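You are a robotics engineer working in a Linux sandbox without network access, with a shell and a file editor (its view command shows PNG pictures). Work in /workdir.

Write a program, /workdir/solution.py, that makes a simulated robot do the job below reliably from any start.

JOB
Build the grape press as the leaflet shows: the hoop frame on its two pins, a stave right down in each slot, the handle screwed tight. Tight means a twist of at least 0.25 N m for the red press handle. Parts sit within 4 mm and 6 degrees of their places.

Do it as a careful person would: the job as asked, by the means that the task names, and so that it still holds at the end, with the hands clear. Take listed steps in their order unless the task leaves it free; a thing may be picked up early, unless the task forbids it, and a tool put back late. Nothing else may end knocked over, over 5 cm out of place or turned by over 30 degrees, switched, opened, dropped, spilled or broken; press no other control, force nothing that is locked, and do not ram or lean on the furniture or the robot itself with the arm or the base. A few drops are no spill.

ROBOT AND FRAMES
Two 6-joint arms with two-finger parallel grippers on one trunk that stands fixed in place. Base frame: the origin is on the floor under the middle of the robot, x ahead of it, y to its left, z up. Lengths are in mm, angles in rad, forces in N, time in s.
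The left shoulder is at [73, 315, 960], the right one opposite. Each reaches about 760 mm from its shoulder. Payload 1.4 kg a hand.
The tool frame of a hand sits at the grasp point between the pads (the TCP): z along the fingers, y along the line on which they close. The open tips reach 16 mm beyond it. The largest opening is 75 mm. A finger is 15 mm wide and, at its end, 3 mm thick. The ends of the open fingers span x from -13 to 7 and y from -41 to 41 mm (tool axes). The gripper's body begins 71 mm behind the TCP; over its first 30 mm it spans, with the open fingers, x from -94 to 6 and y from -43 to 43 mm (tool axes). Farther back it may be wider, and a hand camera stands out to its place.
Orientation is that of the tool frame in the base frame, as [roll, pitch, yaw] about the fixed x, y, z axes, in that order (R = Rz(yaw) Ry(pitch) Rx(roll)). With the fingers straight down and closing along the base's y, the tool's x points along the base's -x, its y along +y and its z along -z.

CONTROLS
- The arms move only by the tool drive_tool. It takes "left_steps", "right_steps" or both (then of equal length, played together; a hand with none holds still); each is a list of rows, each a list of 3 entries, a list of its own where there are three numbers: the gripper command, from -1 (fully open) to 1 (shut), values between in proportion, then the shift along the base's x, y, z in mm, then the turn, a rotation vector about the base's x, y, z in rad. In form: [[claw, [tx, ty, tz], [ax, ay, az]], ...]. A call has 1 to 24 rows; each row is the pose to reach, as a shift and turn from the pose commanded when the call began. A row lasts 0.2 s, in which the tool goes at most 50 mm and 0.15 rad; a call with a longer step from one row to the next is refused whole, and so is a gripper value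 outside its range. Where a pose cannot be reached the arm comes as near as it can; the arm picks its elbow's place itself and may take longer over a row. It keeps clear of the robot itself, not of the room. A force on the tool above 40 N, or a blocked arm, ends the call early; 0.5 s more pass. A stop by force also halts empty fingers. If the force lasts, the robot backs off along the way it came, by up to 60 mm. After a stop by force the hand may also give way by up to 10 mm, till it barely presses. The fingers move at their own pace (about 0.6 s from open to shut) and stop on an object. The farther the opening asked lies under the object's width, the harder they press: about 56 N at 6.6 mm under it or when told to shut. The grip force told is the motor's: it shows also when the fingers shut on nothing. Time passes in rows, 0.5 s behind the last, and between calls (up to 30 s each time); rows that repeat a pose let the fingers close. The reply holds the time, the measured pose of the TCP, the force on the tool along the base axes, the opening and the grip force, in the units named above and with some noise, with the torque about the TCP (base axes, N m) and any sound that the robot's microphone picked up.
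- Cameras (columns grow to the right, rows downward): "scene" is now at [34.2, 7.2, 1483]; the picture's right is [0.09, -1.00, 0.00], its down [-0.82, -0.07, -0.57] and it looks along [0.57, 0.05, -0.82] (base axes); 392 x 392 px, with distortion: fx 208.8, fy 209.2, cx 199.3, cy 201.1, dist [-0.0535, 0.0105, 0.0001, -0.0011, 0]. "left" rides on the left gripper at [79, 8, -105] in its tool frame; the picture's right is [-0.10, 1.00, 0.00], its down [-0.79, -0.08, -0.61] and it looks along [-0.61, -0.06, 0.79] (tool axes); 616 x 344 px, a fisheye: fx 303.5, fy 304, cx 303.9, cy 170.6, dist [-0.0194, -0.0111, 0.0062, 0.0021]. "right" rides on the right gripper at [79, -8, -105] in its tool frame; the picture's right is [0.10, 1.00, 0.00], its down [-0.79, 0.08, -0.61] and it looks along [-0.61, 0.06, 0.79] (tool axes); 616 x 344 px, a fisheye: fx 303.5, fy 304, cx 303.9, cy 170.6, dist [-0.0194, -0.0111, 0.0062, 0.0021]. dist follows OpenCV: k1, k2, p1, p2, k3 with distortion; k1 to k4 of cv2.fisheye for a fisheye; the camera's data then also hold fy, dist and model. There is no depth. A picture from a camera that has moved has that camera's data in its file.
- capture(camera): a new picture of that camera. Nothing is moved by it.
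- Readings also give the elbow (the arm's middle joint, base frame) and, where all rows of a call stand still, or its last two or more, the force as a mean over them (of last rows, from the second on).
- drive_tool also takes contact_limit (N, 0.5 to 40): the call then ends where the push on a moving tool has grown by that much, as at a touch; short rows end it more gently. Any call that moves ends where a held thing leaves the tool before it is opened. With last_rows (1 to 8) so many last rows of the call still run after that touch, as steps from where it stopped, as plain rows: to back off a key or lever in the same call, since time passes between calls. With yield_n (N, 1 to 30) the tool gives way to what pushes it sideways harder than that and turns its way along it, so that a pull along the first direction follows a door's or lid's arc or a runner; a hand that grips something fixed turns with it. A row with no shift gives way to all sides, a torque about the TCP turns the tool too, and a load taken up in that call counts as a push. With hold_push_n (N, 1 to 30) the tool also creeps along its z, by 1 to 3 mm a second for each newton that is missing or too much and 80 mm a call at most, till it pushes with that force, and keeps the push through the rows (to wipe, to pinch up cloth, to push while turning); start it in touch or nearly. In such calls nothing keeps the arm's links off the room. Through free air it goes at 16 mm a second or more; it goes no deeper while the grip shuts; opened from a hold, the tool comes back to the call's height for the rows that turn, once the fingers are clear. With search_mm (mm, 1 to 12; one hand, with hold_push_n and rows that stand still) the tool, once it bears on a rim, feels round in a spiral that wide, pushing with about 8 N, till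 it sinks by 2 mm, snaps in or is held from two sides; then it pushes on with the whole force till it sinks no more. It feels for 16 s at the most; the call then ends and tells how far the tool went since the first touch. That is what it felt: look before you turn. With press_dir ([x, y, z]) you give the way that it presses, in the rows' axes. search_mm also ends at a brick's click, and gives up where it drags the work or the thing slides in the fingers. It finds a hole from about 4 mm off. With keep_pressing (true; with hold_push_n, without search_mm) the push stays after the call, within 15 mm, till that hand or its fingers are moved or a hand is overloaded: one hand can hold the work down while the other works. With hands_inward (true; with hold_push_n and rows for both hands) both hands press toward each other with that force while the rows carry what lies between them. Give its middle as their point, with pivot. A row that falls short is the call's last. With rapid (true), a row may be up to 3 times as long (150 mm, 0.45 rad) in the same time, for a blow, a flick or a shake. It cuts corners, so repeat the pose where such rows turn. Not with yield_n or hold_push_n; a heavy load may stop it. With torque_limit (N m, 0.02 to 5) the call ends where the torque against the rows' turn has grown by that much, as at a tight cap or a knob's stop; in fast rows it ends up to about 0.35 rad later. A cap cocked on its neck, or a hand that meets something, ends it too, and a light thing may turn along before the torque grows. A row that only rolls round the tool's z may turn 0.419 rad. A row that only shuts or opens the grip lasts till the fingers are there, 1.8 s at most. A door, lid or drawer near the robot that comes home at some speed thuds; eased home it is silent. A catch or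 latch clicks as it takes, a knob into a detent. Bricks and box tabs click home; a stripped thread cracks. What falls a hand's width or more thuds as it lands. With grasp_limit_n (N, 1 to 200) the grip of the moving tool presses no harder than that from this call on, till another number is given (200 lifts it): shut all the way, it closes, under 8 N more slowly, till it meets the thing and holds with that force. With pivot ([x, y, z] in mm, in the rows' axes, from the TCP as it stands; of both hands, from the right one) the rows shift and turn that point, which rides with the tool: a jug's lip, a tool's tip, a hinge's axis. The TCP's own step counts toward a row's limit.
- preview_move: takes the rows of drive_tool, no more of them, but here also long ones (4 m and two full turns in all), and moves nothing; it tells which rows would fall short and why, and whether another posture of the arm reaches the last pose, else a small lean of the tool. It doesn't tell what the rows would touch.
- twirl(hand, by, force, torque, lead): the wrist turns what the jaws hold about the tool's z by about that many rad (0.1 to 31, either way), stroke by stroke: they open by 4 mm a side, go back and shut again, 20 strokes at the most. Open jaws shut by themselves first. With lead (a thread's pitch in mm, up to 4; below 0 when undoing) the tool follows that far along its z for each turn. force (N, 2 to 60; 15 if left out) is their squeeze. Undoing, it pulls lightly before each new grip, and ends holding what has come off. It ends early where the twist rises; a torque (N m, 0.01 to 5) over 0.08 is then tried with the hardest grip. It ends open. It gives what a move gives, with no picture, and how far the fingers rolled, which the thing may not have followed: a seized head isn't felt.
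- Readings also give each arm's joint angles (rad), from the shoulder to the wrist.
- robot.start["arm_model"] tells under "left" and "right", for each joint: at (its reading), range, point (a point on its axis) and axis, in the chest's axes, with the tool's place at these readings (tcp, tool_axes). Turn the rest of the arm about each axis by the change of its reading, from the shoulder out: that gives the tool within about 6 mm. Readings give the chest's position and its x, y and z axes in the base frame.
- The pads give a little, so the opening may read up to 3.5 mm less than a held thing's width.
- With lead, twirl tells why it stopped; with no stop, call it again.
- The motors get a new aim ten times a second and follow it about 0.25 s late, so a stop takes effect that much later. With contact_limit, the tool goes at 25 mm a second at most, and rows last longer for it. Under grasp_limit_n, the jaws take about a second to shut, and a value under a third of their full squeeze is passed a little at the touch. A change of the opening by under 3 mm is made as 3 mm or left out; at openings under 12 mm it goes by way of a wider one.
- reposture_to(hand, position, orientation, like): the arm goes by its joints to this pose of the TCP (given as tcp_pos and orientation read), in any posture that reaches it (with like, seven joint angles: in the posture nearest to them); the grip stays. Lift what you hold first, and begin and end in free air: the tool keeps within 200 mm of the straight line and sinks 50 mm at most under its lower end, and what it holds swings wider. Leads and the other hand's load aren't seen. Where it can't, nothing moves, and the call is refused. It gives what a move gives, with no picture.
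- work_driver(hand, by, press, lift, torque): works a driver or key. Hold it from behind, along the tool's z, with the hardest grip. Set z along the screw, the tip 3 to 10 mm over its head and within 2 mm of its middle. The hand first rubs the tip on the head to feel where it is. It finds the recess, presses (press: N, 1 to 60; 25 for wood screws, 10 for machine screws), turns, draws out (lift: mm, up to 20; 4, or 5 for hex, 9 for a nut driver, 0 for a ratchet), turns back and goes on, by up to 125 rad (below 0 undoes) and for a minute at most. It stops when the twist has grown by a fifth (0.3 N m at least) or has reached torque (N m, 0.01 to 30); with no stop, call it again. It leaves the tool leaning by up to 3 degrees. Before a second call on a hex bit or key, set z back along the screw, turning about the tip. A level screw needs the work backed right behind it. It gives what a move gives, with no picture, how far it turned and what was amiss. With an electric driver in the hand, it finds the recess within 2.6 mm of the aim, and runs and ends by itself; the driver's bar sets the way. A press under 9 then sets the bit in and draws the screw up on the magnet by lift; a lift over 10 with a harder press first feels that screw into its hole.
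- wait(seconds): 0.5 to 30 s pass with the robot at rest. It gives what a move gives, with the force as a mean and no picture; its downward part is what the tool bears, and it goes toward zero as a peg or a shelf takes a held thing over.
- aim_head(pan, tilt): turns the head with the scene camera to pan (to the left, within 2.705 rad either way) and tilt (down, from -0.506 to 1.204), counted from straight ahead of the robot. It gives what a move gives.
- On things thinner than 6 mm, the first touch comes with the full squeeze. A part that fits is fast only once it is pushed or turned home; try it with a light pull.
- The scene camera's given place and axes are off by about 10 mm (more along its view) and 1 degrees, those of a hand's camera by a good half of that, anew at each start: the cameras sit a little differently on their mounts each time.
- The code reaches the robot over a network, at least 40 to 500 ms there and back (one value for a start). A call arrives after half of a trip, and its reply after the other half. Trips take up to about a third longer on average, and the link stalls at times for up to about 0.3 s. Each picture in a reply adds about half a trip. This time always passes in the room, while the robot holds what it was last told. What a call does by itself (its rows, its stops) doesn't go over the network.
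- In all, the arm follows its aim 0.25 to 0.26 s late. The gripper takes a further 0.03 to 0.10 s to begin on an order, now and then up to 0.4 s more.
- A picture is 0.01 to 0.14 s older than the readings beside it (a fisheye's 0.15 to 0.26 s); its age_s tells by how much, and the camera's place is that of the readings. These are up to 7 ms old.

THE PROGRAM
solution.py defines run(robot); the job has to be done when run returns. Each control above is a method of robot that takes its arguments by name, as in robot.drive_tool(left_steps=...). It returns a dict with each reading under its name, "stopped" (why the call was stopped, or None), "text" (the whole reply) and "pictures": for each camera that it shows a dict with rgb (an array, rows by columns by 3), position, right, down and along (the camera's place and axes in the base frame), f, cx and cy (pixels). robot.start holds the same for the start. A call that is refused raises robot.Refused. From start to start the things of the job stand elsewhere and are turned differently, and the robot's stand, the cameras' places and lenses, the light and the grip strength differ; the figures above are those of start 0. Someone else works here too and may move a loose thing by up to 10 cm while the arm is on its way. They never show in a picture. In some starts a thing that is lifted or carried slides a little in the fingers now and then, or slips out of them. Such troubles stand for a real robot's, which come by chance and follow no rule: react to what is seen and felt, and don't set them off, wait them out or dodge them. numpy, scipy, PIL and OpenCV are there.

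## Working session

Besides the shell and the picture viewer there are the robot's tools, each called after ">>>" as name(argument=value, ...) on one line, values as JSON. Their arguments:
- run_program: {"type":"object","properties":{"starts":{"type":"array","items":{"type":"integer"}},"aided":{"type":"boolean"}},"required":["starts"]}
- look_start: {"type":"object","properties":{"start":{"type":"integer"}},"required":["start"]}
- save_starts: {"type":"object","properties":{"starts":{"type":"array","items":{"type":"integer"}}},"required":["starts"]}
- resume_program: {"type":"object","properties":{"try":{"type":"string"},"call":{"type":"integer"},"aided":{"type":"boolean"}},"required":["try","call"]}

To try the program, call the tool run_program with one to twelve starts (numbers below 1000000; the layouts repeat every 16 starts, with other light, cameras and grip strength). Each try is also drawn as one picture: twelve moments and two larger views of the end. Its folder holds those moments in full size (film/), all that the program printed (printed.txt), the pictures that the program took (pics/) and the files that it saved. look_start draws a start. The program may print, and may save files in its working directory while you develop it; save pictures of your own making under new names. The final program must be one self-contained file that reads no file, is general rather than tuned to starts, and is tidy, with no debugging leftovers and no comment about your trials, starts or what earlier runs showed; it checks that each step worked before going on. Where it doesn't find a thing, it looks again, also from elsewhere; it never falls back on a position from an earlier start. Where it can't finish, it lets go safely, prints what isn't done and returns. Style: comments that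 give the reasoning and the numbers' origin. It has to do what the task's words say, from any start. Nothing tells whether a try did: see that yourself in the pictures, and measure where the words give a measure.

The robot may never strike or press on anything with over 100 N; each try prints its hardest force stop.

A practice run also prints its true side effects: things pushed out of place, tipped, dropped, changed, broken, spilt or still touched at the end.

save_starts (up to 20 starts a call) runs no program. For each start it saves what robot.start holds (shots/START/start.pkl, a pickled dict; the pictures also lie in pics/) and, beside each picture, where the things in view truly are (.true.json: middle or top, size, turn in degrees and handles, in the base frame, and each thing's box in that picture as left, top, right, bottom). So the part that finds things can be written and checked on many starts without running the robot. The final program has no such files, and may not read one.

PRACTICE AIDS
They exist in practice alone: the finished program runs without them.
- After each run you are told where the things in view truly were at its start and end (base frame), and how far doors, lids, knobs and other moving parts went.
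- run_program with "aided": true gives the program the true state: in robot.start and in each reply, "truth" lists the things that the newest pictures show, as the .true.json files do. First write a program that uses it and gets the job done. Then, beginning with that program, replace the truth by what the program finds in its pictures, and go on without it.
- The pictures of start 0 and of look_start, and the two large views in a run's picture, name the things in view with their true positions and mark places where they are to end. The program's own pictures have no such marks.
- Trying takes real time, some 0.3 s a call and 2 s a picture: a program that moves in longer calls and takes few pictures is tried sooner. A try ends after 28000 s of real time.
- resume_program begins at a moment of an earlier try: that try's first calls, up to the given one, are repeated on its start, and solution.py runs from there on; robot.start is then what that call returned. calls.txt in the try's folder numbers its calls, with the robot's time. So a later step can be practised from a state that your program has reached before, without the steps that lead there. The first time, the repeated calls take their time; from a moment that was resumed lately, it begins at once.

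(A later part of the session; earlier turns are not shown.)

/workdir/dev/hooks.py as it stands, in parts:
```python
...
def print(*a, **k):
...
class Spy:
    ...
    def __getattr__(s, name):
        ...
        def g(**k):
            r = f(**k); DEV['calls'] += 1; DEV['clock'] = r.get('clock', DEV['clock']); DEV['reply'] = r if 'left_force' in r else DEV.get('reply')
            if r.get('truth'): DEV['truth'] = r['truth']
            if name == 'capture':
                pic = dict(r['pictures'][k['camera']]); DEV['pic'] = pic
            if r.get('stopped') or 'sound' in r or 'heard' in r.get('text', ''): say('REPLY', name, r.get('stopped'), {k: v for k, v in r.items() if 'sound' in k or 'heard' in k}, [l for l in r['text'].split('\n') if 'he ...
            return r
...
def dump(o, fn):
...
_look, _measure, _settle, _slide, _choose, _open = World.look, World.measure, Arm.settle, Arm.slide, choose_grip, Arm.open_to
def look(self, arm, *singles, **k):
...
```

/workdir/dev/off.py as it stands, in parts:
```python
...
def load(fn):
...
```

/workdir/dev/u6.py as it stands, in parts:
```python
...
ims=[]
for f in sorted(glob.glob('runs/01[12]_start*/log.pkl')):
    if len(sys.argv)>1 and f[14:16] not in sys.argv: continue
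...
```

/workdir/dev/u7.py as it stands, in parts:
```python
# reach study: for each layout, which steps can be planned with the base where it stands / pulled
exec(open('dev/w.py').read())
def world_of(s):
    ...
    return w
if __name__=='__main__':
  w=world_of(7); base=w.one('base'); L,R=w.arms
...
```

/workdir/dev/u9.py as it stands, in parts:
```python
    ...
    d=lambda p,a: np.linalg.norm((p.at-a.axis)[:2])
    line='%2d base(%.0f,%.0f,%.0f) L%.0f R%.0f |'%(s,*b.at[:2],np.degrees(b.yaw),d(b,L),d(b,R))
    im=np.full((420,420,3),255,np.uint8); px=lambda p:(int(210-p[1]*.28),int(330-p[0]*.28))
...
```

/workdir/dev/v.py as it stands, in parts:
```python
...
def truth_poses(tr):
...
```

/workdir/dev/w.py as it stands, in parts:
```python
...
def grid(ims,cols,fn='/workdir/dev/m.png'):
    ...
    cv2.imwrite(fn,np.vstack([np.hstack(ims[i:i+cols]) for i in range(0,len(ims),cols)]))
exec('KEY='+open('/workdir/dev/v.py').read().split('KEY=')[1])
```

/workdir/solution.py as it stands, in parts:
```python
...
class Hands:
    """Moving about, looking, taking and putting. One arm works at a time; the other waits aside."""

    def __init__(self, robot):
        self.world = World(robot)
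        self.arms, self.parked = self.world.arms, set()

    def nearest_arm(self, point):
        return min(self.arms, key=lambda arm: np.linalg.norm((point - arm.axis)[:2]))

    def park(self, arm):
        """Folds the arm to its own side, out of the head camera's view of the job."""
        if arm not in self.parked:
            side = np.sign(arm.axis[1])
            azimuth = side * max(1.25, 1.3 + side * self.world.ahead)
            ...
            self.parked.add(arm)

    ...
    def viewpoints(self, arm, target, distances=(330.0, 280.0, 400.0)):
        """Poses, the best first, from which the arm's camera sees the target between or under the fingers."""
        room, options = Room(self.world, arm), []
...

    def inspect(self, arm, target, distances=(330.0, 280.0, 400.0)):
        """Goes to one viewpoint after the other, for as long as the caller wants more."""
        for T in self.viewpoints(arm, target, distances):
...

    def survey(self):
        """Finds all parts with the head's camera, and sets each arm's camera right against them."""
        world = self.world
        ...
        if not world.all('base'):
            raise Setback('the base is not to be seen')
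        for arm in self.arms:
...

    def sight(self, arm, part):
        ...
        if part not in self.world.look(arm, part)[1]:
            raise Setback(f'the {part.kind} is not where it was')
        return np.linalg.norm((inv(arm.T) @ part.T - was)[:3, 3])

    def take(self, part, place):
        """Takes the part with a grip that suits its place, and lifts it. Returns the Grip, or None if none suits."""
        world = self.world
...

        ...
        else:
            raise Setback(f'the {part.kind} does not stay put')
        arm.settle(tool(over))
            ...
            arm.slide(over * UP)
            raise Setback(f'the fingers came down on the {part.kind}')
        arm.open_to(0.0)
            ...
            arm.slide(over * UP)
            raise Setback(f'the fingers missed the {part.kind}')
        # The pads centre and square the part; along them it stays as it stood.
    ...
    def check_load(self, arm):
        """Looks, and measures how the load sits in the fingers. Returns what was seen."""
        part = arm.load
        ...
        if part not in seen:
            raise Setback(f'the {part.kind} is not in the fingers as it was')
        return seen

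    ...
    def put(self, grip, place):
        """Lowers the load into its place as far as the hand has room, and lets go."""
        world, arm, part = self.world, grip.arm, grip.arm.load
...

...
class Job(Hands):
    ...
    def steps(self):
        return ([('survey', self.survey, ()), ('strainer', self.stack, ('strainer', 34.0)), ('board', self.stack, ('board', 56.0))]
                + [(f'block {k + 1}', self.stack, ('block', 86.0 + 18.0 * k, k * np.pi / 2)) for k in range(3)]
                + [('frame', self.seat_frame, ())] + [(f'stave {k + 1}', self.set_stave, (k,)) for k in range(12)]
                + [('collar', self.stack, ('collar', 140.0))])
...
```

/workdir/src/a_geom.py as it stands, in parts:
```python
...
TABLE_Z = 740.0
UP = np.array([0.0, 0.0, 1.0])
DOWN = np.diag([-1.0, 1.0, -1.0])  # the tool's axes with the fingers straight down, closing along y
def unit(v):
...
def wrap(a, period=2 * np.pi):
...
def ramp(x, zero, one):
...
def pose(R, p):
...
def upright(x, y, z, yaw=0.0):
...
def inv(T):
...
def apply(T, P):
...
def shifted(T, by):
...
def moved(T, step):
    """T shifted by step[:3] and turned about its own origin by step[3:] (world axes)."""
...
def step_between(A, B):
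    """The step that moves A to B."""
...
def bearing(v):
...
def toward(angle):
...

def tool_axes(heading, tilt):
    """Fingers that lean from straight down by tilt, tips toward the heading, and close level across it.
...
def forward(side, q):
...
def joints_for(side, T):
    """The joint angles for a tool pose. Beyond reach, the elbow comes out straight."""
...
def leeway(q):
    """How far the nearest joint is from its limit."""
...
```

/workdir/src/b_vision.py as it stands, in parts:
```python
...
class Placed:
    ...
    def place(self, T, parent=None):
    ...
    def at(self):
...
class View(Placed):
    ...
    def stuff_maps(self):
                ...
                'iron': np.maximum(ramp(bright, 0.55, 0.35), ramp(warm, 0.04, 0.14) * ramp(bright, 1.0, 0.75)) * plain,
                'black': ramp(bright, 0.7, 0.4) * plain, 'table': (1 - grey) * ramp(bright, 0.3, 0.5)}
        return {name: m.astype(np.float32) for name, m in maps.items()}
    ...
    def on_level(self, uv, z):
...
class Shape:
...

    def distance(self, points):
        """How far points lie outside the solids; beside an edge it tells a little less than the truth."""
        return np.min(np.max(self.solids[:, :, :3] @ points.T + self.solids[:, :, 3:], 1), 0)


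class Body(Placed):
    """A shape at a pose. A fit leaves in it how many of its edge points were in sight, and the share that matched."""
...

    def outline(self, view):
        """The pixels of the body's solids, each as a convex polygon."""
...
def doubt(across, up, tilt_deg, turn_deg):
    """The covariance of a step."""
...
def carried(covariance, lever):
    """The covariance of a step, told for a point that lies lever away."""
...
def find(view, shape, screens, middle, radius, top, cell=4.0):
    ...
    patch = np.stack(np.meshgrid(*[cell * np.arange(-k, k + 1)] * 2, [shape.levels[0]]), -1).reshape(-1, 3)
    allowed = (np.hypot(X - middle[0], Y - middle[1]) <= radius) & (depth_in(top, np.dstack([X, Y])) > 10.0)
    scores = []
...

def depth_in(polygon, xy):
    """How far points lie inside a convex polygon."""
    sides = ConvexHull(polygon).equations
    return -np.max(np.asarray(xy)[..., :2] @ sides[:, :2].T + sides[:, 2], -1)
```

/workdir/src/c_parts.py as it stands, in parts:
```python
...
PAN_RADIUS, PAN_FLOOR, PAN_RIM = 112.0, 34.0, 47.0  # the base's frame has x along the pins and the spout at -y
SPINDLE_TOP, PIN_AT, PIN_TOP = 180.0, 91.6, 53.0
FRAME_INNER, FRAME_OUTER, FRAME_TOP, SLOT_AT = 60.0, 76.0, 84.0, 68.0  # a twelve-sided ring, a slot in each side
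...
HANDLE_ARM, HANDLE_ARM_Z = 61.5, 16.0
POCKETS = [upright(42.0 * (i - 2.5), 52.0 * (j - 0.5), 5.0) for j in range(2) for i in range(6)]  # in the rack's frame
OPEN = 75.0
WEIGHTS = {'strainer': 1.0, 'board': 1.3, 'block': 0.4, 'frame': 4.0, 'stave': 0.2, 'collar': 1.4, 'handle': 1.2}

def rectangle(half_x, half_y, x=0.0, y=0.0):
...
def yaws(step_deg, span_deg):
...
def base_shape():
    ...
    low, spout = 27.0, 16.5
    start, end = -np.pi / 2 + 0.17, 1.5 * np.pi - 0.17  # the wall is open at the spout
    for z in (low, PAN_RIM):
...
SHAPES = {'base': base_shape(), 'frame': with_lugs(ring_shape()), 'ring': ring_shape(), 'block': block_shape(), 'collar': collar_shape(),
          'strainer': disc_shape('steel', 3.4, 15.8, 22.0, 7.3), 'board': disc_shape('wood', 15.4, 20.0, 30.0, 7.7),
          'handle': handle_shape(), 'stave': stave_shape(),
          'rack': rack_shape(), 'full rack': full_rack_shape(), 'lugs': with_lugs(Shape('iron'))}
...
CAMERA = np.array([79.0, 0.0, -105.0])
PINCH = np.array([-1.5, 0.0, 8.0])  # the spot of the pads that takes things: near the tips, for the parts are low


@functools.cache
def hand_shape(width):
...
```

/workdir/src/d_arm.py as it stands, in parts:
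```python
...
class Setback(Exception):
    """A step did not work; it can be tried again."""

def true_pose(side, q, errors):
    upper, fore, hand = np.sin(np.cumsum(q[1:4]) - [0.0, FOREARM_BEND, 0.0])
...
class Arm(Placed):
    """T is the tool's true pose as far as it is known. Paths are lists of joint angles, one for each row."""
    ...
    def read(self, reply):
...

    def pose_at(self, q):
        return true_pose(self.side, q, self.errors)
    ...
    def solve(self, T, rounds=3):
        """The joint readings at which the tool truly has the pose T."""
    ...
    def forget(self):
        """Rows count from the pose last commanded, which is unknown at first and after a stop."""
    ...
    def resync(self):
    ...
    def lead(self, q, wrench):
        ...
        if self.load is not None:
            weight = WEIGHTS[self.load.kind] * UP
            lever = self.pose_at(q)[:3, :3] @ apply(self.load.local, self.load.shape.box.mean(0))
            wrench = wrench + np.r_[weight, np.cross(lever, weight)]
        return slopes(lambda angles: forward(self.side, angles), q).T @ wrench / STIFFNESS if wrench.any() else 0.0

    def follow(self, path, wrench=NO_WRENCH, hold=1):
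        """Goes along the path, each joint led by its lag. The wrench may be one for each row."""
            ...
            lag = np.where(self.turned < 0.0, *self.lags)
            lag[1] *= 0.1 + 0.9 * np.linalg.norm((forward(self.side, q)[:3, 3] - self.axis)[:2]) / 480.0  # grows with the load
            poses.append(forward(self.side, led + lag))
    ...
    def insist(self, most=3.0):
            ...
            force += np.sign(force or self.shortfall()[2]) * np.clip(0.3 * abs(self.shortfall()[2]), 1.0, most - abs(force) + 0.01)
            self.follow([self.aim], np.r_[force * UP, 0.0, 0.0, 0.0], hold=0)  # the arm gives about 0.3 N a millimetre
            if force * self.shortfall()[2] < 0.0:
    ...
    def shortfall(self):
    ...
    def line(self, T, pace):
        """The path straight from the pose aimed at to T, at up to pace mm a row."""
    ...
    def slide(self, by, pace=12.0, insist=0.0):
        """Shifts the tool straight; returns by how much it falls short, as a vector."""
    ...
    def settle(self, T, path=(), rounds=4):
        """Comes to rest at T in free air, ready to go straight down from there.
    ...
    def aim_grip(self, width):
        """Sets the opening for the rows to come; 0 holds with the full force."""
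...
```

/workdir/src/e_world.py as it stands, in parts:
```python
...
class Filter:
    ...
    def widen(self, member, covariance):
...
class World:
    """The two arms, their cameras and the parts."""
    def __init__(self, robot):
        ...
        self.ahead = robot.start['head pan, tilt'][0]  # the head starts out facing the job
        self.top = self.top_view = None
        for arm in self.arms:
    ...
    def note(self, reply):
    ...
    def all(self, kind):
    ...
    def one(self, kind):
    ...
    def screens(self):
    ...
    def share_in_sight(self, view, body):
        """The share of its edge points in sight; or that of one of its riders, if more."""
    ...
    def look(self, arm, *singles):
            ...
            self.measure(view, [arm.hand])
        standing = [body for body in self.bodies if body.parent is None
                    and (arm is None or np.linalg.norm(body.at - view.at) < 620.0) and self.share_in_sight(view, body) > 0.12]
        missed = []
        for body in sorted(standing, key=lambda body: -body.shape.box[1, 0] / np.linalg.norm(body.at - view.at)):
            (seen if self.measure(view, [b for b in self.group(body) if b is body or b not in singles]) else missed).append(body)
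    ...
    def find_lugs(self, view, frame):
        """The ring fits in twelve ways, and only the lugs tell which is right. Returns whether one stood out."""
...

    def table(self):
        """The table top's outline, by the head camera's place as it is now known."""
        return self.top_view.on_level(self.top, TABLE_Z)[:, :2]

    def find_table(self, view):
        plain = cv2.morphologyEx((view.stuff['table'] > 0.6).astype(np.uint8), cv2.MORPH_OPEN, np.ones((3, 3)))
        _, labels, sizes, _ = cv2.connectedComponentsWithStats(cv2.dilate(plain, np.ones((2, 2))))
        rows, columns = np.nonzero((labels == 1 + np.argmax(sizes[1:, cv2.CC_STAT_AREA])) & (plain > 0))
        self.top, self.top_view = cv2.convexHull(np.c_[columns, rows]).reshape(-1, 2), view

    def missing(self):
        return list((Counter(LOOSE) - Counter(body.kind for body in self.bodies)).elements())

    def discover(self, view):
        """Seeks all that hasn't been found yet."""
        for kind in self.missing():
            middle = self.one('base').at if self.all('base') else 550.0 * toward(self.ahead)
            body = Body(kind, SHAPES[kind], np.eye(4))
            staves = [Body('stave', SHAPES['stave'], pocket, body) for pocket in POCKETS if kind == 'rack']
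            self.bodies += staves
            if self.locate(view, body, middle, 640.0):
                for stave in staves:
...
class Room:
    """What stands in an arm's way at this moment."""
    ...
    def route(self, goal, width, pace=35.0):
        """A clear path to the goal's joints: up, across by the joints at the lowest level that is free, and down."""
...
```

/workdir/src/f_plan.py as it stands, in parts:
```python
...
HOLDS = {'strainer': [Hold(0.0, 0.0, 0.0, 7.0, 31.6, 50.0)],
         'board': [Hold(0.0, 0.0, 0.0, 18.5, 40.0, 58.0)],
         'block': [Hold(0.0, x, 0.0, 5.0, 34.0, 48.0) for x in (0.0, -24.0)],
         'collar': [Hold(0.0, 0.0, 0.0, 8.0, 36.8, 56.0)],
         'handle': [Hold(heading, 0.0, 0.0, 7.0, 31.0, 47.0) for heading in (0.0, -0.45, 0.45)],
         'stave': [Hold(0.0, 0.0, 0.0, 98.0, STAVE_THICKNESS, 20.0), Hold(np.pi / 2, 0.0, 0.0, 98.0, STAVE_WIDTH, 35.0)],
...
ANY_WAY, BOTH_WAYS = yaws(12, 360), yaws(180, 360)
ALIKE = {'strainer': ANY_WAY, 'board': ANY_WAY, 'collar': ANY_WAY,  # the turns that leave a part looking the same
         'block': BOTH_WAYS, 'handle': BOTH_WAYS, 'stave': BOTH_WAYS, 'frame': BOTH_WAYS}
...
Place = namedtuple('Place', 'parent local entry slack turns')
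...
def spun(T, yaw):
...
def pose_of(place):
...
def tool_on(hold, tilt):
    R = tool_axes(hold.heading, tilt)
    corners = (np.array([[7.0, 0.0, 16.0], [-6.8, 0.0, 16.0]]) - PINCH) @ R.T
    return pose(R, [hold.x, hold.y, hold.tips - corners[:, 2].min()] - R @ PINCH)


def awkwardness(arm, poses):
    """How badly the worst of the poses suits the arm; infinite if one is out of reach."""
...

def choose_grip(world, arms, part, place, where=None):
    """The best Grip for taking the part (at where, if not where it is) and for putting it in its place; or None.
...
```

```bash
cd /workdir
cat > dev/u10.py <<'E'
exec(open('dev/w.py').read())
ims=[]; out={}
for d in sorted(glob.glob('runs/01[12]_start*')):
    s=int(d.split('start')[1]); log=pickle.load(open(d+'/log.pkl','rb'))
    class R: start=pickle.load(open(f'shots/{s%16}/start.pkl','rb'))
    pic=log[0]['pic']
    class Rob(R):
        @staticmethod
        def capture(camera): return {'pictures':{camera:pic}}
    w=World(Rob); w.note(log[0]['read'])
    v=w.capture(); w.find_table(v); w.discover(v)
    out[s%16]=dict(table=w.table(),bodies=[(b.kind,b.T) for b in w.bodies])
    plain=(v.stuff['table']>0.6).astype(np.uint8)
    inside=np.zeros_like(plain); cv2.fillConvexPoly(inside,w.top,1)
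    cov=np.zeros_like(plain)
    for b in w.screens():
        for p in b.outline(v): cv2.fillConvexPoly(cov,p,1)
    odd=(inside>0)&(plain==0)&(cv2.dilate(cov,np.ones((5,5)))==0)&(v.colour[...,2]>0.7*v.teal[2])
    odd=cv2.morphologyEx(odd.astype(np.uint8),cv2.MORPH_OPEN,np.ones((3,3)))
    im=v.rgb[:,:,::-1].copy(); im[odd>0]=(255,0,255); cv2.polylines(im,[w.top],True,(0,255,0),1)
    im=cv2.resize(im[70:300,30:370],None,fx=1.6,fy=1.6); cv2.putText(im,str(s%16),(5,25),0,.8,(0,0,0),2); ims.append(im)
    b=w.one('base'); h=w.all('handle')
    print(s%16,w.missing(),'base depth %.0f'%depth_in(w.table(),b.at),'handle',h[0].at[:2] if h else None,'R %.0f yaw-radial %.0f'%(np.linalg.norm((h[0].at-w.arms[1].axis)[:2]),np.degrees(wrap(h[0].yaw-bearing(h[0].at-w.arms[1].axis),np.pi))))
grid(ims,3); pickle.dump(out,open('dev/lay.pkl','wb'))
E
python dev/u10.py
```

```text
0 [] base depth 281 handle [ 412.86 -201.36] R 366 yaw-radial -84
1 [] base depth 249 handle [ 504.74 -339.37] R 446 yaw-radial 87
2 [] base depth 236 handle [ 405.2  -244.76] R 350 yaw-radial -21
3 [] base depth 211 handle [ 446.34 -421.83] R 405 yaw-radial -57
4 [] base depth 227 handle [ 338.38 -272.98] R 280 yaw-radial 70
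5 [] base depth 251 handle [ 430.77 -325.01] R 372 yaw-radial 19
6 [] base depth 170 handle [ 463.62 -402.44] R 416 yaw-radial 10
7 [] base depth 199 handle [ 308.81 -382.  ] R 262 yaw-radial -27
9 ['board', 'block', 'collar'] base depth 234 handle [  36.   -713.19] R 414 yaw-radial 24
11 [] base depth 227 handle [ 446.39 -434.67] R 409 yaw-radial 80
12 [] base depth 216 handle [ 456.27 -496.75] R 442 yaw-radial -12
```

View /workdir/dev/m.png

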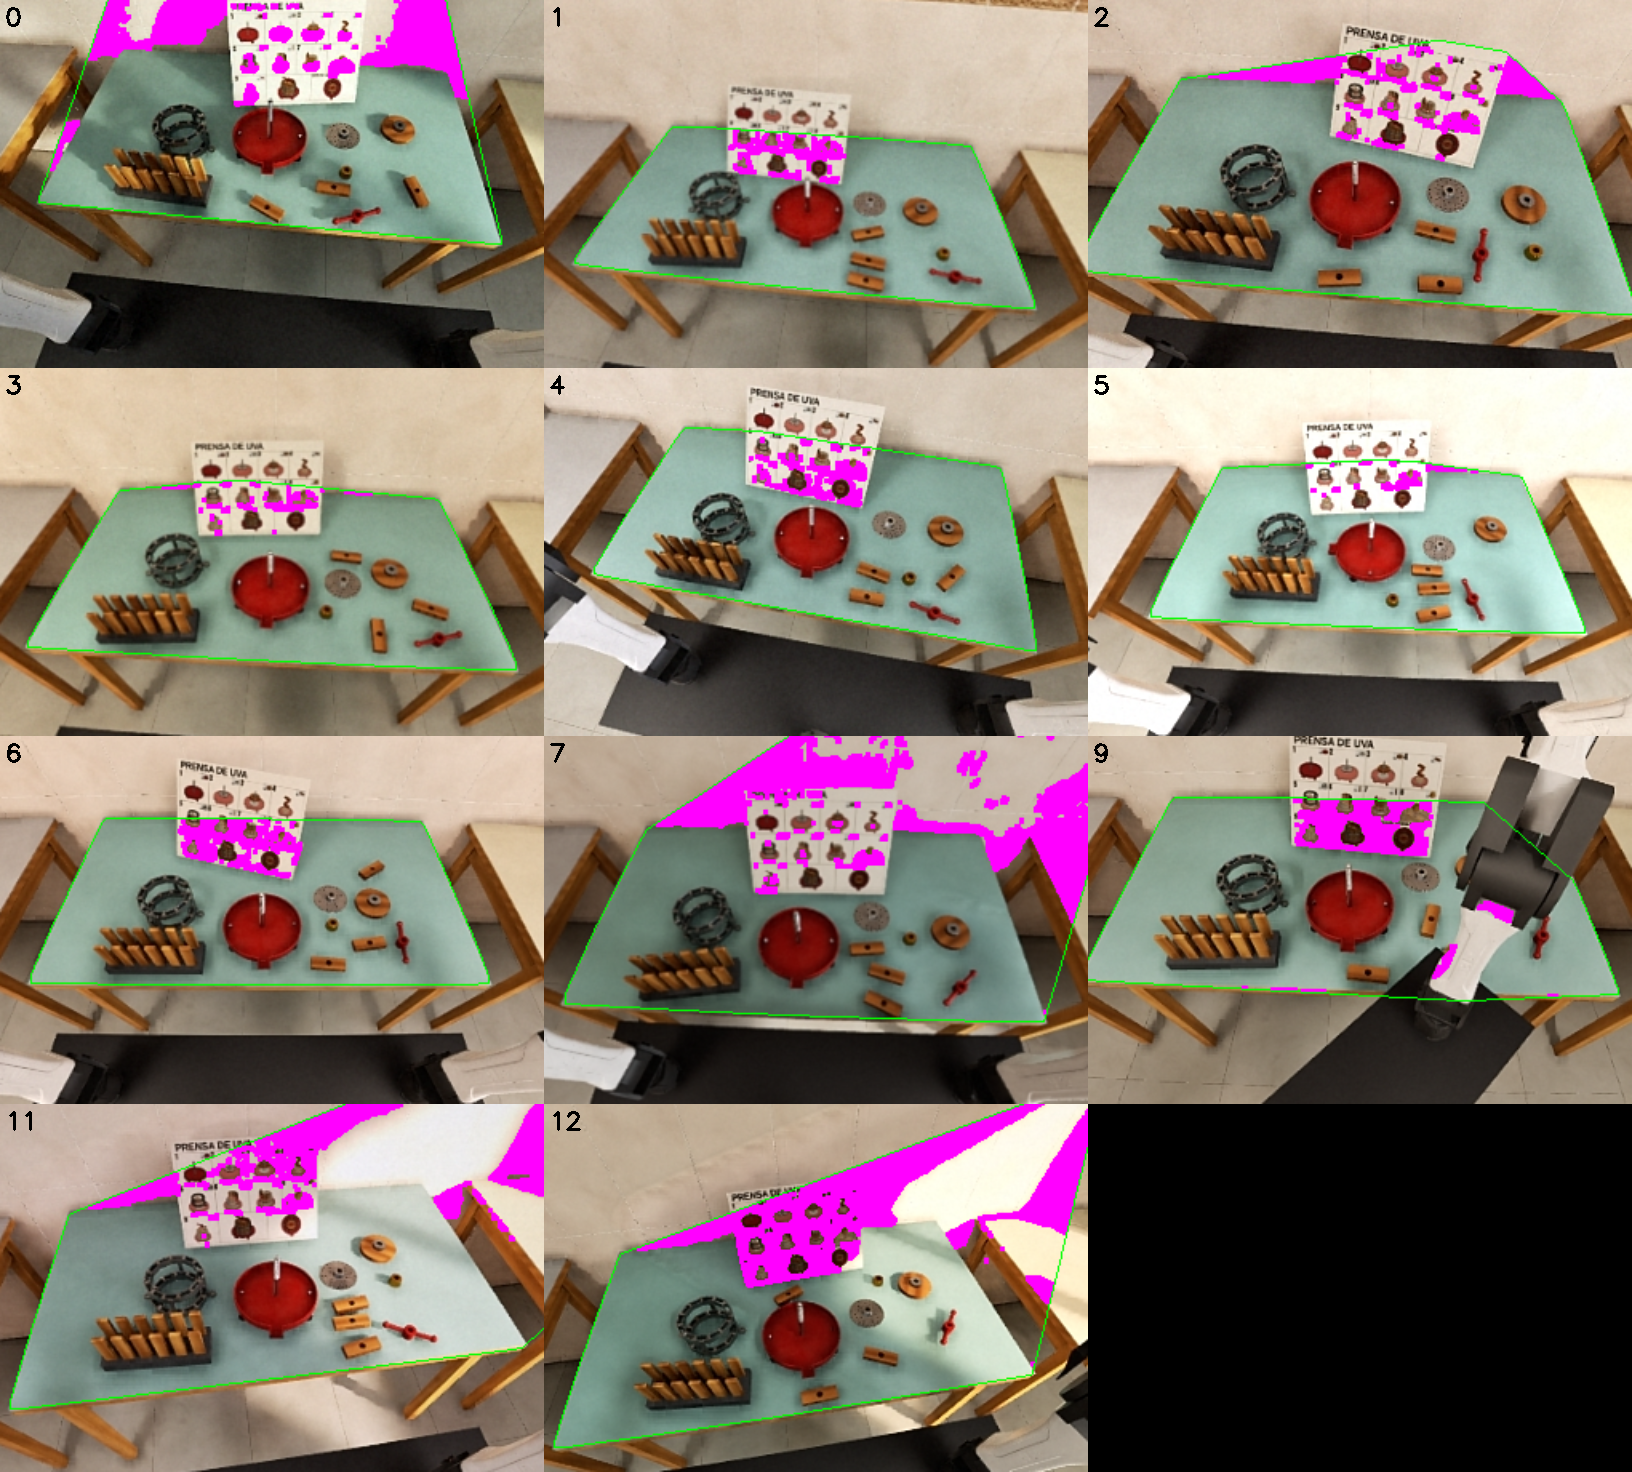

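```bash
cd /workdir && cp -r src old/src_c5a && python - <<'E'
import re
def sub(fn, a, b):
    s=open(fn).read(); assert s.count(a)==1,(fn,a,s.count(a)); open(fn,'w').write(s.replace(a,b))

# ---- footprints
sub('src/b_vision.py','''def depth_in(polygon, xy):
    """How far points lie inside a convex polygon."""
    sides = ConvexHull(polygon).equations
    return -np.max(np.asarray(xy)[..., :2] @ sides[:, :2].T + sides[:, 2], -1)
''','')
s=open('src/b_vision.py').read().rstrip('\n')+'\n'; open('src/b_vision.py','w').write(s)
sub('src/a_geom.py','''def tool_axes(heading, tilt):''','''def hull(points):
    xy = np.asarray(points)[..., :2].reshape(-1, 2)
    return xy[ConvexHull(xy).vertices]


def depth_in(points, at):
    """How far the places at lie inside the points' hull, seen from above; below 0 outside."""
    corners = hull(points)
    sides, to = np.roll(corners, -1, 0) - corners, np.asarray(at)[..., None, :2] - corners
    inward = np.min((to[..., 1] * sides[:, 0] - to[..., 0] * sides[:, 1]) / np.linalg.norm(sides, axis=1), -1)
    along = np.clip(np.sum(to * sides, -1) / np.sum(sides ** 2, 1), 0.0, 1.0)
    return np.where(inward > 0.0, inward, -np.linalg.norm(to - along[..., None] * sides, axis=-1).min(-1))


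def tool_axes(heading, tilt):''')
sub('src/b_vision.py','''    def outline(self, view):''','''    def footprint(self):
        return hull(apply(self.T, np.concatenate(self.shape.corners)))

    def outline(self, view):''')
sub('src/b_vision.py','''    allowed = (np.hypot(X - middle[0], Y - middle[1]) <= radius) & (depth_in(top, np.dstack([X, Y])) > 10.0)''',
'''    allowed = (np.hypot(X - middle[0], Y - middle[1]) <= radius) & (depth_in(top, np.dstack([X, Y])) > 5.0)''')
sub('src/b_vision.py''','''                'black': ramp(bright, 0.7, 0.4) * plain, 'table': (1 - grey) * ramp(bright, 0.3, 0.5)}''',
'''                'black': ramp(bright, 0.7, 0.4) * plain, 'table': (1 - grey) * ramp(bright, 0.3, 0.5),
                'teal': ramp(self.colour[..., 0] - self.teal[0], 0.14, 0.06) * ramp(bright, 0.3, 0.5)}''')
sub('src/e_world.py','''    def table(self):
        """The table top's outline, by the head camera's place as it is now known."""
        return self.top_view.on_level(self.top, TABLE_Z)[:, :2]

    def find_table(self, view):
        plain = cv2.morphologyEx((view.stuff['table'] > 0.6).astype(np.uint8), cv2.MORPH_OPEN, np.ones((3, 3)))
        _, labels, sizes, _ = cv2.connectedComponentsWithStats(cv2.dilate(plain, np.ones((2, 2))))
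        rows, columns = np.nonzero((labels == 1 + np.argmax(sizes[1:, cv2.CC_STAT_AREA])) & (plain > 0))
        self.top, self.top_view = cv2.convexHull(np.c_[columns, rows]).reshape(-1, 2), view
''','''    def find_table(self, view):
        """Notes two outlines in the head's picture: of all that may be the table top, and of what surely is."""
        self.top_view = view
        for stuff in ('table', 'teal'):
            plain = cv2.morphologyEx((view.stuff[stuff] > 0.6).astype(np.uint8), cv2.MORPH_OPEN, np.ones((3, 3)))
            _, labels, sizes, _ = cv2.connectedComponentsWithStats(cv2.dilate(plain, np.ones((2, 2))))
            self.tops[stuff] = hull(np.argwhere((labels == 1 + np.argmax(sizes[1:, cv2.CC_STAT_AREA])) & (plain > 0))[:, ::-1])

    def table(self, surely=False):
        """The table top's outline, by the head camera's place as it is now known."""
        view = self.top_view
        view.place(view.parent.T, view.parent)
        return view.on_level(self.tops['teal' if surely else 'table'], TABLE_Z)

    def standing(self):
        return [body for body in self.bodies if body.parent is None]
''')
sub('src/e_world.py','self.top = self.top_view = None','self.tops, self.top_view = {}, None')
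sub('src/e_world.py','''        view = self.top_view
        view.place(view.parent.T, view.parent)
        return view.on_level(''','''        return self.top_view.on_level(''')
sub('src/e_world.py','''        standing = [body for body in self.bodies if body.parent is None
                    and (arm is None or np.linalg.norm(body.at - view.at) < 620.0) and self.share_in_sight(view, body) > 0.12]
        missed = []
        for body in sorted(standing,''','''        near = [body for body in self.standing()
                if (arm is None or np.linalg.norm(body.at - view.at) < 620.0) and self.share_in_sight(view, body) > 0.12]
        missed = []
        for body in sorted(near,''')
E
sed -i 's/w.top,1)/hull(w.tops["teal"]).astype(np.int32),1)/; s/\[w.top\]/[hull(w.tops["teal"]).astype(np.int32)]/; s/im\[odd>0\]=(255,0,255); //; s/table=w.table()/table=w.table(True)/; s/depth_in(w.table(),/depth_in(w.table(True),/' dev/u10.py && python dev/u10.py && python -c "
import cv2; im=cv2.imread('dev/m.png'); cv2.imwrite('dev/m.png',cv2.resize(im,None,fx=.7,fy=.7,interpolation=cv2.INTER_AREA))"
```

```text
0 [] base depth 279 handle [ 412.86 -201.36] R 366 yaw-radial -84
1 [] base depth 247 handle [ 504.74 -339.37] R 446 yaw-radial 87
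2 [] base depth 235 handle [ 405.2  -244.76] R 350 yaw-radial -21
3 [] base depth 208 handle [ 446.34 -421.83] R 405 yaw-radial -57
4 [] base depth 225 handle [ 338.38 -272.98] R 280 yaw-radial 70
5 [] base depth 249 handle [ 430.77 -325.01] R 372 yaw-radial 19
6 [] base depth 166 handle [ 463.62 -402.44] R 416 yaw-radial 10
7 [] base depth 198 handle [ 308.81 -382.  ] R 262 yaw-radial -27
9 ['board', 'block', 'collar'] base depth 217 handle [  36.   -713.19] R 414 yaw-radial 24
11 [] base depth 193 handle [ 446.39 -434.67] R 409 yaw-radial 80
12 [] base depth 212 handle [ 456.27 -496.75] R 442 yaw-radial -12
```

View /workdir/dev/m.png

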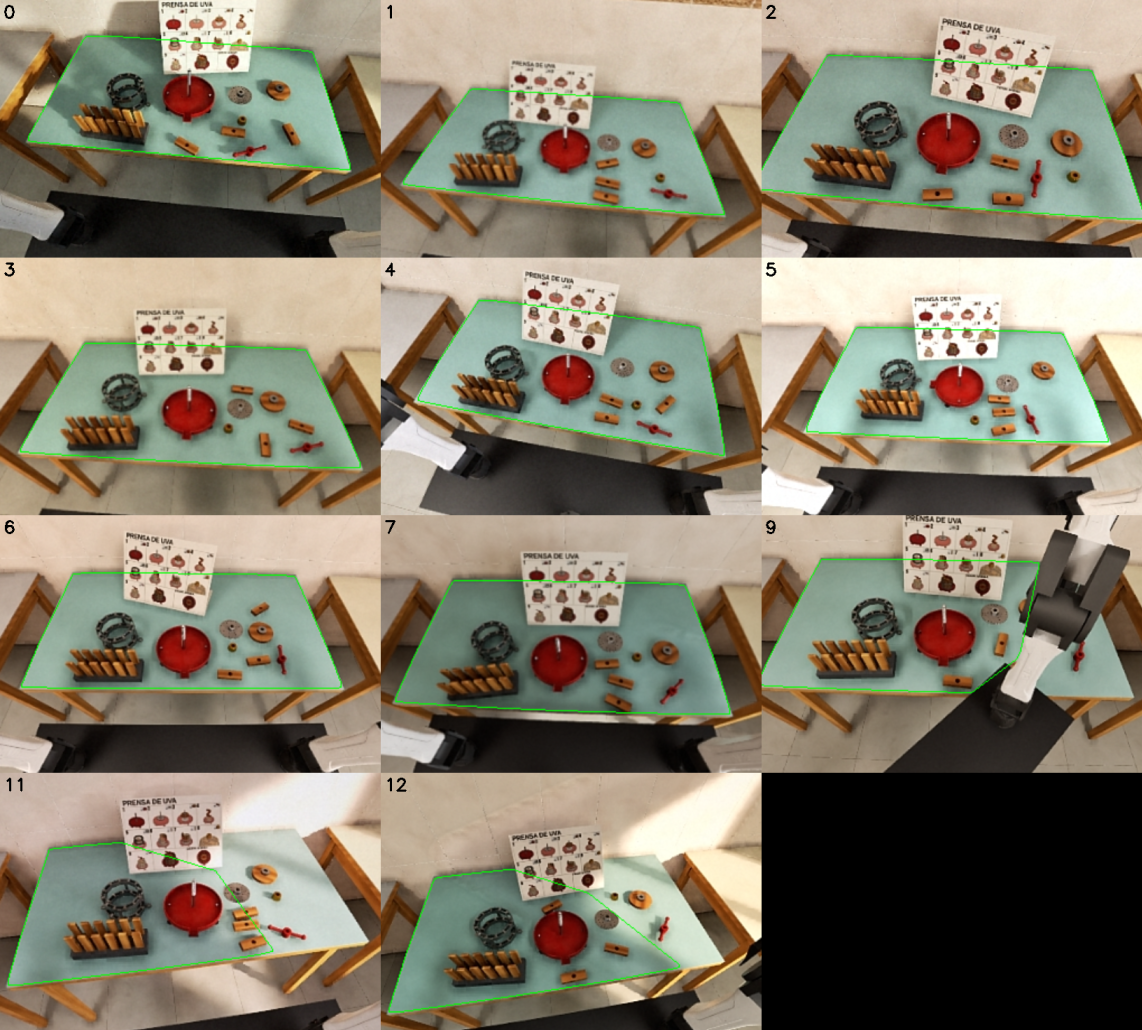

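```bash
cd /workdir && python - <<'E'
def sub(fn, a, b):
    s=open(fn).read(); assert s.count(a)==1,(fn,a,s.count(a)); open(fn,'w').write(s.replace(a,b))

sub('src/d_arm.py','''def true_pose(side, q, errors):''','''def wrench_of(force, lever=(0.0, 0.0, 0.0)):
    """The wrench of a force that acts lever away from the TCP."""
    return np.r_[force, np.cross(lever, force)]


def true_pose(side, q, errors):''')
sub('src/d_arm.py','''            weight = WEIGHTS[self.load.kind] * UP
            lever = self.pose_at(q)[:3, :3] @ apply(self.load.local, self.load.shape.box.mean(0))
            wrench = wrench + np.r_[weight, np.cross(lever, weight)]
''','''            lever = self.pose_at(q)[:3, :3] @ apply(self.load.local, self.load.shape.box.mean(0))
            wrench = wrench + wrench_of(WEIGHTS[self.load.kind] * UP, lever)
''')
sub('src/d_arm.py','np.r_[force * UP, 0.0, 0.0, 0.0]','wrench_of(force * UP)')
sub('src/c_parts.py','''PINCH = np.array([-1.5, 0.0, 8.0])  # the spot of the pads that takes things: near the tips, for the parts are low
''','''PINCH = np.array([-1.5, 0.0, 8.0])  # the spot of the pads that takes things: near the tips, for the parts are low
TIPS = np.array([7.0, 0.0, 16.0])  # the corner that is lowest when the fingers lean
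''')
sub('src/f_plan.py','''np.array([[7.0, 0.0, 16.0], [-6.8, 0.0, 16.0]]) - PINCH) @ R.T
    return pose(R, [hold.x, hold.y, hold.tips - corners[:, 2].min()] - R @ PINCH)
''','''XXX''')
s=open('src/f_plan.py').read()
s=s.replace('''    corners = (XXX''','''    return pose(R, [hold.x, hold.y, hold.tips - (R @ (TIPS - PINCH))[2]] - R @ PINCH)


def tips_at(point, heading, tilt):
    R = tool_axes(heading, tilt)
    return pose(R, point - R @ TIPS)
''')
s+='''

def choose_touch(world, options, width, ignore=()):
    """The best way to put the fingertips on something. Each option is a cost, the tool's pose at the touch, and
    the shift that it is to make from there. Returns the arm, the pose and the shift; or None."""
    best, least = None, np.inf
    for arm in world.arms:
        room = Room(world, arm, ignore=[*ignore, *world.arms])
        for cost, T, shift in sorted(options, key=lambda option: option[0]):
            poses = [T, shifted(T, 20.0 * UP), shifted(T, 45.0 * UP), shifted(T, shift / 2), shifted(T, shift)]
            cost += awkwardness(arm, poses) if cost < least else 0.0
            if cost < least:
                gap = min(room.gap(P, width) for P in poses[:3])
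                if gap > 1.5 and cost + 0.8 * ramp(gap, 6.0, 1.5) < least:
                    best, least = (arm, T, shift), cost + 0.8 * ramp(gap, 6.0, 1.5)
    return best


def in_the_way(world, body, shifts):
    """For each other thing on the table, whether the body would hit it when slid by each of the shifts."""
    hits = {}
    for other in world.standing():
        if other is not body:
            touching = other.footprint()[:, None] - body.footprint()  # the shifts at which the two overlap
            gaps = -depth_in(touching, np.linspace(0.0, 1.0, 9)[:, None, None] * shifts)
            hits[other] = gaps.min(0) < min(12.0, gaps[0, 0] - 0.5)
    return hits
'''
open('src/f_plan.py','w').write(s)
E
sed -n 25,45p src/f_plan.py
cat > src/g_hands.py <<'E'


# ----------------------------------------------------------------------------------------------
# Handling the parts
# ----------------------------------------------------------------------------------------------

class Hands:
    """Moving about, looking, taking and putting. One arm works at a time; the other waits aside."""

    def __init__(self, robot):
        self.world = World(robot)
        self.arms, self.parked = self.world.arms, set()

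    def nearest_arm(self, point):
        return min(self.arms, key=lambda arm: arm.distance(point))

    def park(self, arm):
        """Folds the arm to its own side, out of the head camera's view of the job."""
        if arm not in self.parked:
            side = np.sign(arm.axis[1])
            azimuth = side * max(1.25, 1.3 + side * self.world.ahead)
            goal = joints_for(arm.side, pose(tool_axes(azimuth, 0.0), arm.axis + 230.0 * toward(azimuth) + 1020.0 * UP))
            arm.follow(Room(self.world, arm).route(goal, arm.width, pace=45.0))
            self.parked.add(arm)

    def travel(self, arm, T, opening=None, rounds=1):
        for other in self.arms:
            if other is not arm:
                self.park(other)
        self.parked.discard(arm)
        path = Room(self.world, arm).route(arm.solve(T), max(arm.width, opening or 0.0))
        if opening is not None:
            arm.aim_grip(opening)
        arm.settle(T, path, rounds)

    def viewpoints(self, arm, target, distances=(330.0, 280.0, 400.0)):
        """Poses, the best first, from which the arm's camera sees the target between or under the fingers."""
        room, options = Room(self.world, arm, ignore=self.arms), []
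        for far, swing, tilt in itertools.product(distances, (0.0, -0.4, 0.4, -0.8, 0.8), (0.0, 0.2, 0.4, 0.55)):
            R = tool_axes(bearing(target - arm.axis) + swing, tilt)
            T = pose(R, target - R @ (CAMERA + far * unit([-0.4, 0.0, 0.9])))
            cost = awkwardness(arm, [T]) + 0.3 * tilt + 0.004 * abs(far - distances[0])
            if cost < np.inf and arm.distance(T[:3, 3]) > 230.0 and room.gap(T, OPEN) >= room.AMPLE:
                options.append((cost, swing, T))
        options.sort(key=lambda option: option[0])
        swings = [swing for _, swing, _ in options]
        return [T for k, (_, swing, T) in enumerate(options) if swing not in swings[:k]]

    def inspect(self, arm, target, distances=(330.0, 280.0, 400.0)):
        """Goes to one viewpoint after the other, for as long as the caller wants more."""
        for T in self.viewpoints(arm, target, distances):
            self.travel(arm, T, OPEN)
            yield T

    def see(self, arm, part):
        """Measures a part from where the arm is, or else from elsewhere."""
        for _ in itertools.chain([None], itertools.islice(self.inspect(arm, apply(part.T, part.shape.box.mean(0)), (260.0, 330.0)), 3)):
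            seen = self.world.look(arm, part)[1]
            if part in seen and (part.parent is None or part.parent in seen):
                return
        raise Setback(f'the {part.kind} is not to be seen where it should be')

    def sight(self, arm, part):
        """Looks at a part that is about to be touched. Returns how far it is from where it was thought to be."""
        was = inv(arm.T) @ part.T
        self.world.filter.widen(part, doubt(1.0, 0.0, 0.0, 1.0))
        if part not in self.world.look(arm, part)[1]:
            raise Setback(f'the {part.kind} is not where it was')
        return np.linalg.norm((inv(arm.T) @ part.T - was)[:3, 3])

    def take(self, part, place):
        """Takes the part with a grip that suits its place, and lifts it. Returns the Grip, or None if none suits."""
        world = self.world
        for _ in range(4):
            grip = choose_grip(world, self.arms, part, place)
            if grip is None:
                return None
            arm, planned = grip.arm, part.T

            def tool(lift):
                return shifted(spun(part.T, grip.turn) @ grip.G, lift * UP)

            self.travel(arm, tool(55.0), grip.hold.opening)
            self.sight(arm, part)
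            if np.linalg.norm(part.at - planned[:3, 3]) > 20.0:
                continue
            over = part.shape.box[1, 2] - grip.hold.tips + 9.0
            arm.settle(tool(over), arm.line(tool(over), 15.0), rounds=1)
            if self.sight(arm, part) < 10.0:
                break
        else:
            raise Setback(f'the {part.kind} does not stay put')
        arm.settle(tool(over))
        if arm.slide(-over * UP, 9.0, insist=2.0)[2] < -6.0:
            arm.slide(over * UP)
            raise Setback(f'the fingers came down on the {part.kind}')
        arm.open_to(0.0)
        if not -5.0 < arm.width - grip.hold.width < 3.0:
            arm.open_to(grip.hold.opening)
            arm.slide(over * UP)
            raise Setback(f'the fingers missed the {part.kind}')
        # The pads centre and square the part; along them it stays as it stood.
        slip = step_between(np.eye(4), inv(arm.T) @ spun(part.T, grip.turn) @ grip.G) * [1, 0, 1, 0, 1, 0]
        held = moved(np.eye(4), slip) @ inv(grip.G)
        world.put(part, arm.T @ held, arm, carried(np.diag([1.0, 0.4, 1.0, 0.01, 0.025, 0.01]) ** 2, held[:3, 3] - PINCH))
        arm.load = part
        arm.slide(55.0 * UP)
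        self.check_load(arm)
        return grip

    def check_load(self, arm):
        """Looks, and measures how the load sits in the fingers. Returns what was seen."""
        part = arm.load
        seen = self.world.look(arm, part)[1]
        if part not in seen:
            raise Setback(f'the {part.kind} is not in the fingers as it was')
        return seen

    @staticmethod
    def tool_over(grip, place, lift):
        return shifted(spun(pose_of(place), grip.place_turn), lift * UP) @ inv(grip.arm.load.local)

    def bring_over(self, grip, place):
        """Holds the load truly over its place."""
        arm = grip.arm
        for _ in range(3):
            self.check_load(arm)
            T = self.tool_over(grip, place, place.entry)
            far = np.linalg.norm(step_between(arm.T, T) * [1, 1, 1, 100, 100, 100])
            if far > 40.0:
                self.travel(arm, T)
            else:
                arm.settle(T, arm.line(T, 12.0) if far > 8.0 else ())
            if far < 4.0:
                break

    def enter(self, grip, place, depth):
        """Carries the load over and lowers it by the depth. Where it meets a rim, it comes up and is aimed anew."""
        arm = grip.arm
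        self.travel(arm, self.tool_over(grip, place, place.entry))
        for _ in range(4):
            self.bring_over(grip, place)
            if arm.slide(-depth * UP, 6.0, insist=1.0)[2] > 18.0 - depth:
                return
            arm.slide(depth * UP)
        raise Setback(f'the {arm.load.kind} does not go in')

    def put(self, grip, place):
        """Lowers the load into its place as far as the hand has room, and lets go."""
        arm = grip.arm
        self.enter(grip, place, 26.0)
        room, release = Room(self.world, arm), place.slack
        for lift in np.arange(place.slack, -0.1, -2.0):
            poses = [self.tool_over(grip, place, lift - down) for down in (0.0, 4.0)]
            if awkwardness(arm, poses) == np.inf or min(room.gap(T, grip.hold.opening) for T in poses) < 2.5:
                break
            release = lift
        arm.slide((release + 26.0 - place.entry) * UP, 10.0, insist=2.0)
        self.let_go(grip, place)

    def let_go(self, grip, place):
        world, arm, part = self.world, grip.arm, grip.arm.load
        above = self.tool_over(grip, place, max(place.entry, 45.0))
        arm.load = None
        arm.follow([arm.aim])
        arm.open_to(grip.hold.opening)
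        world.put(part, spun(pose_of(place), grip.place_turn), place.parent, doubt(1.0, 0.0, 0.0, 3.0) if place.parent is None else doubt(0.6, 2.0, 1.0, 3.0))
        arm.follow(arm.line(above, 18.0))
        self.see(arm, part)

    def touch(self, part, options, width, ignore=()):
        """Puts the fingertips on the part in the best of the options, which a function gives by what is known
        then (see choose_touch). Returns the arm and its shift; or None if there is no way."""
        for _ in range(4):
            chosen, planned = choose_touch(self.world, options(), width, ignore), part.T
            if chosen is None:
                return None
            arm, T, shift = chosen
            self.travel(arm, shifted(T, 45.0 * UP), width)
            self.sight(arm, part)
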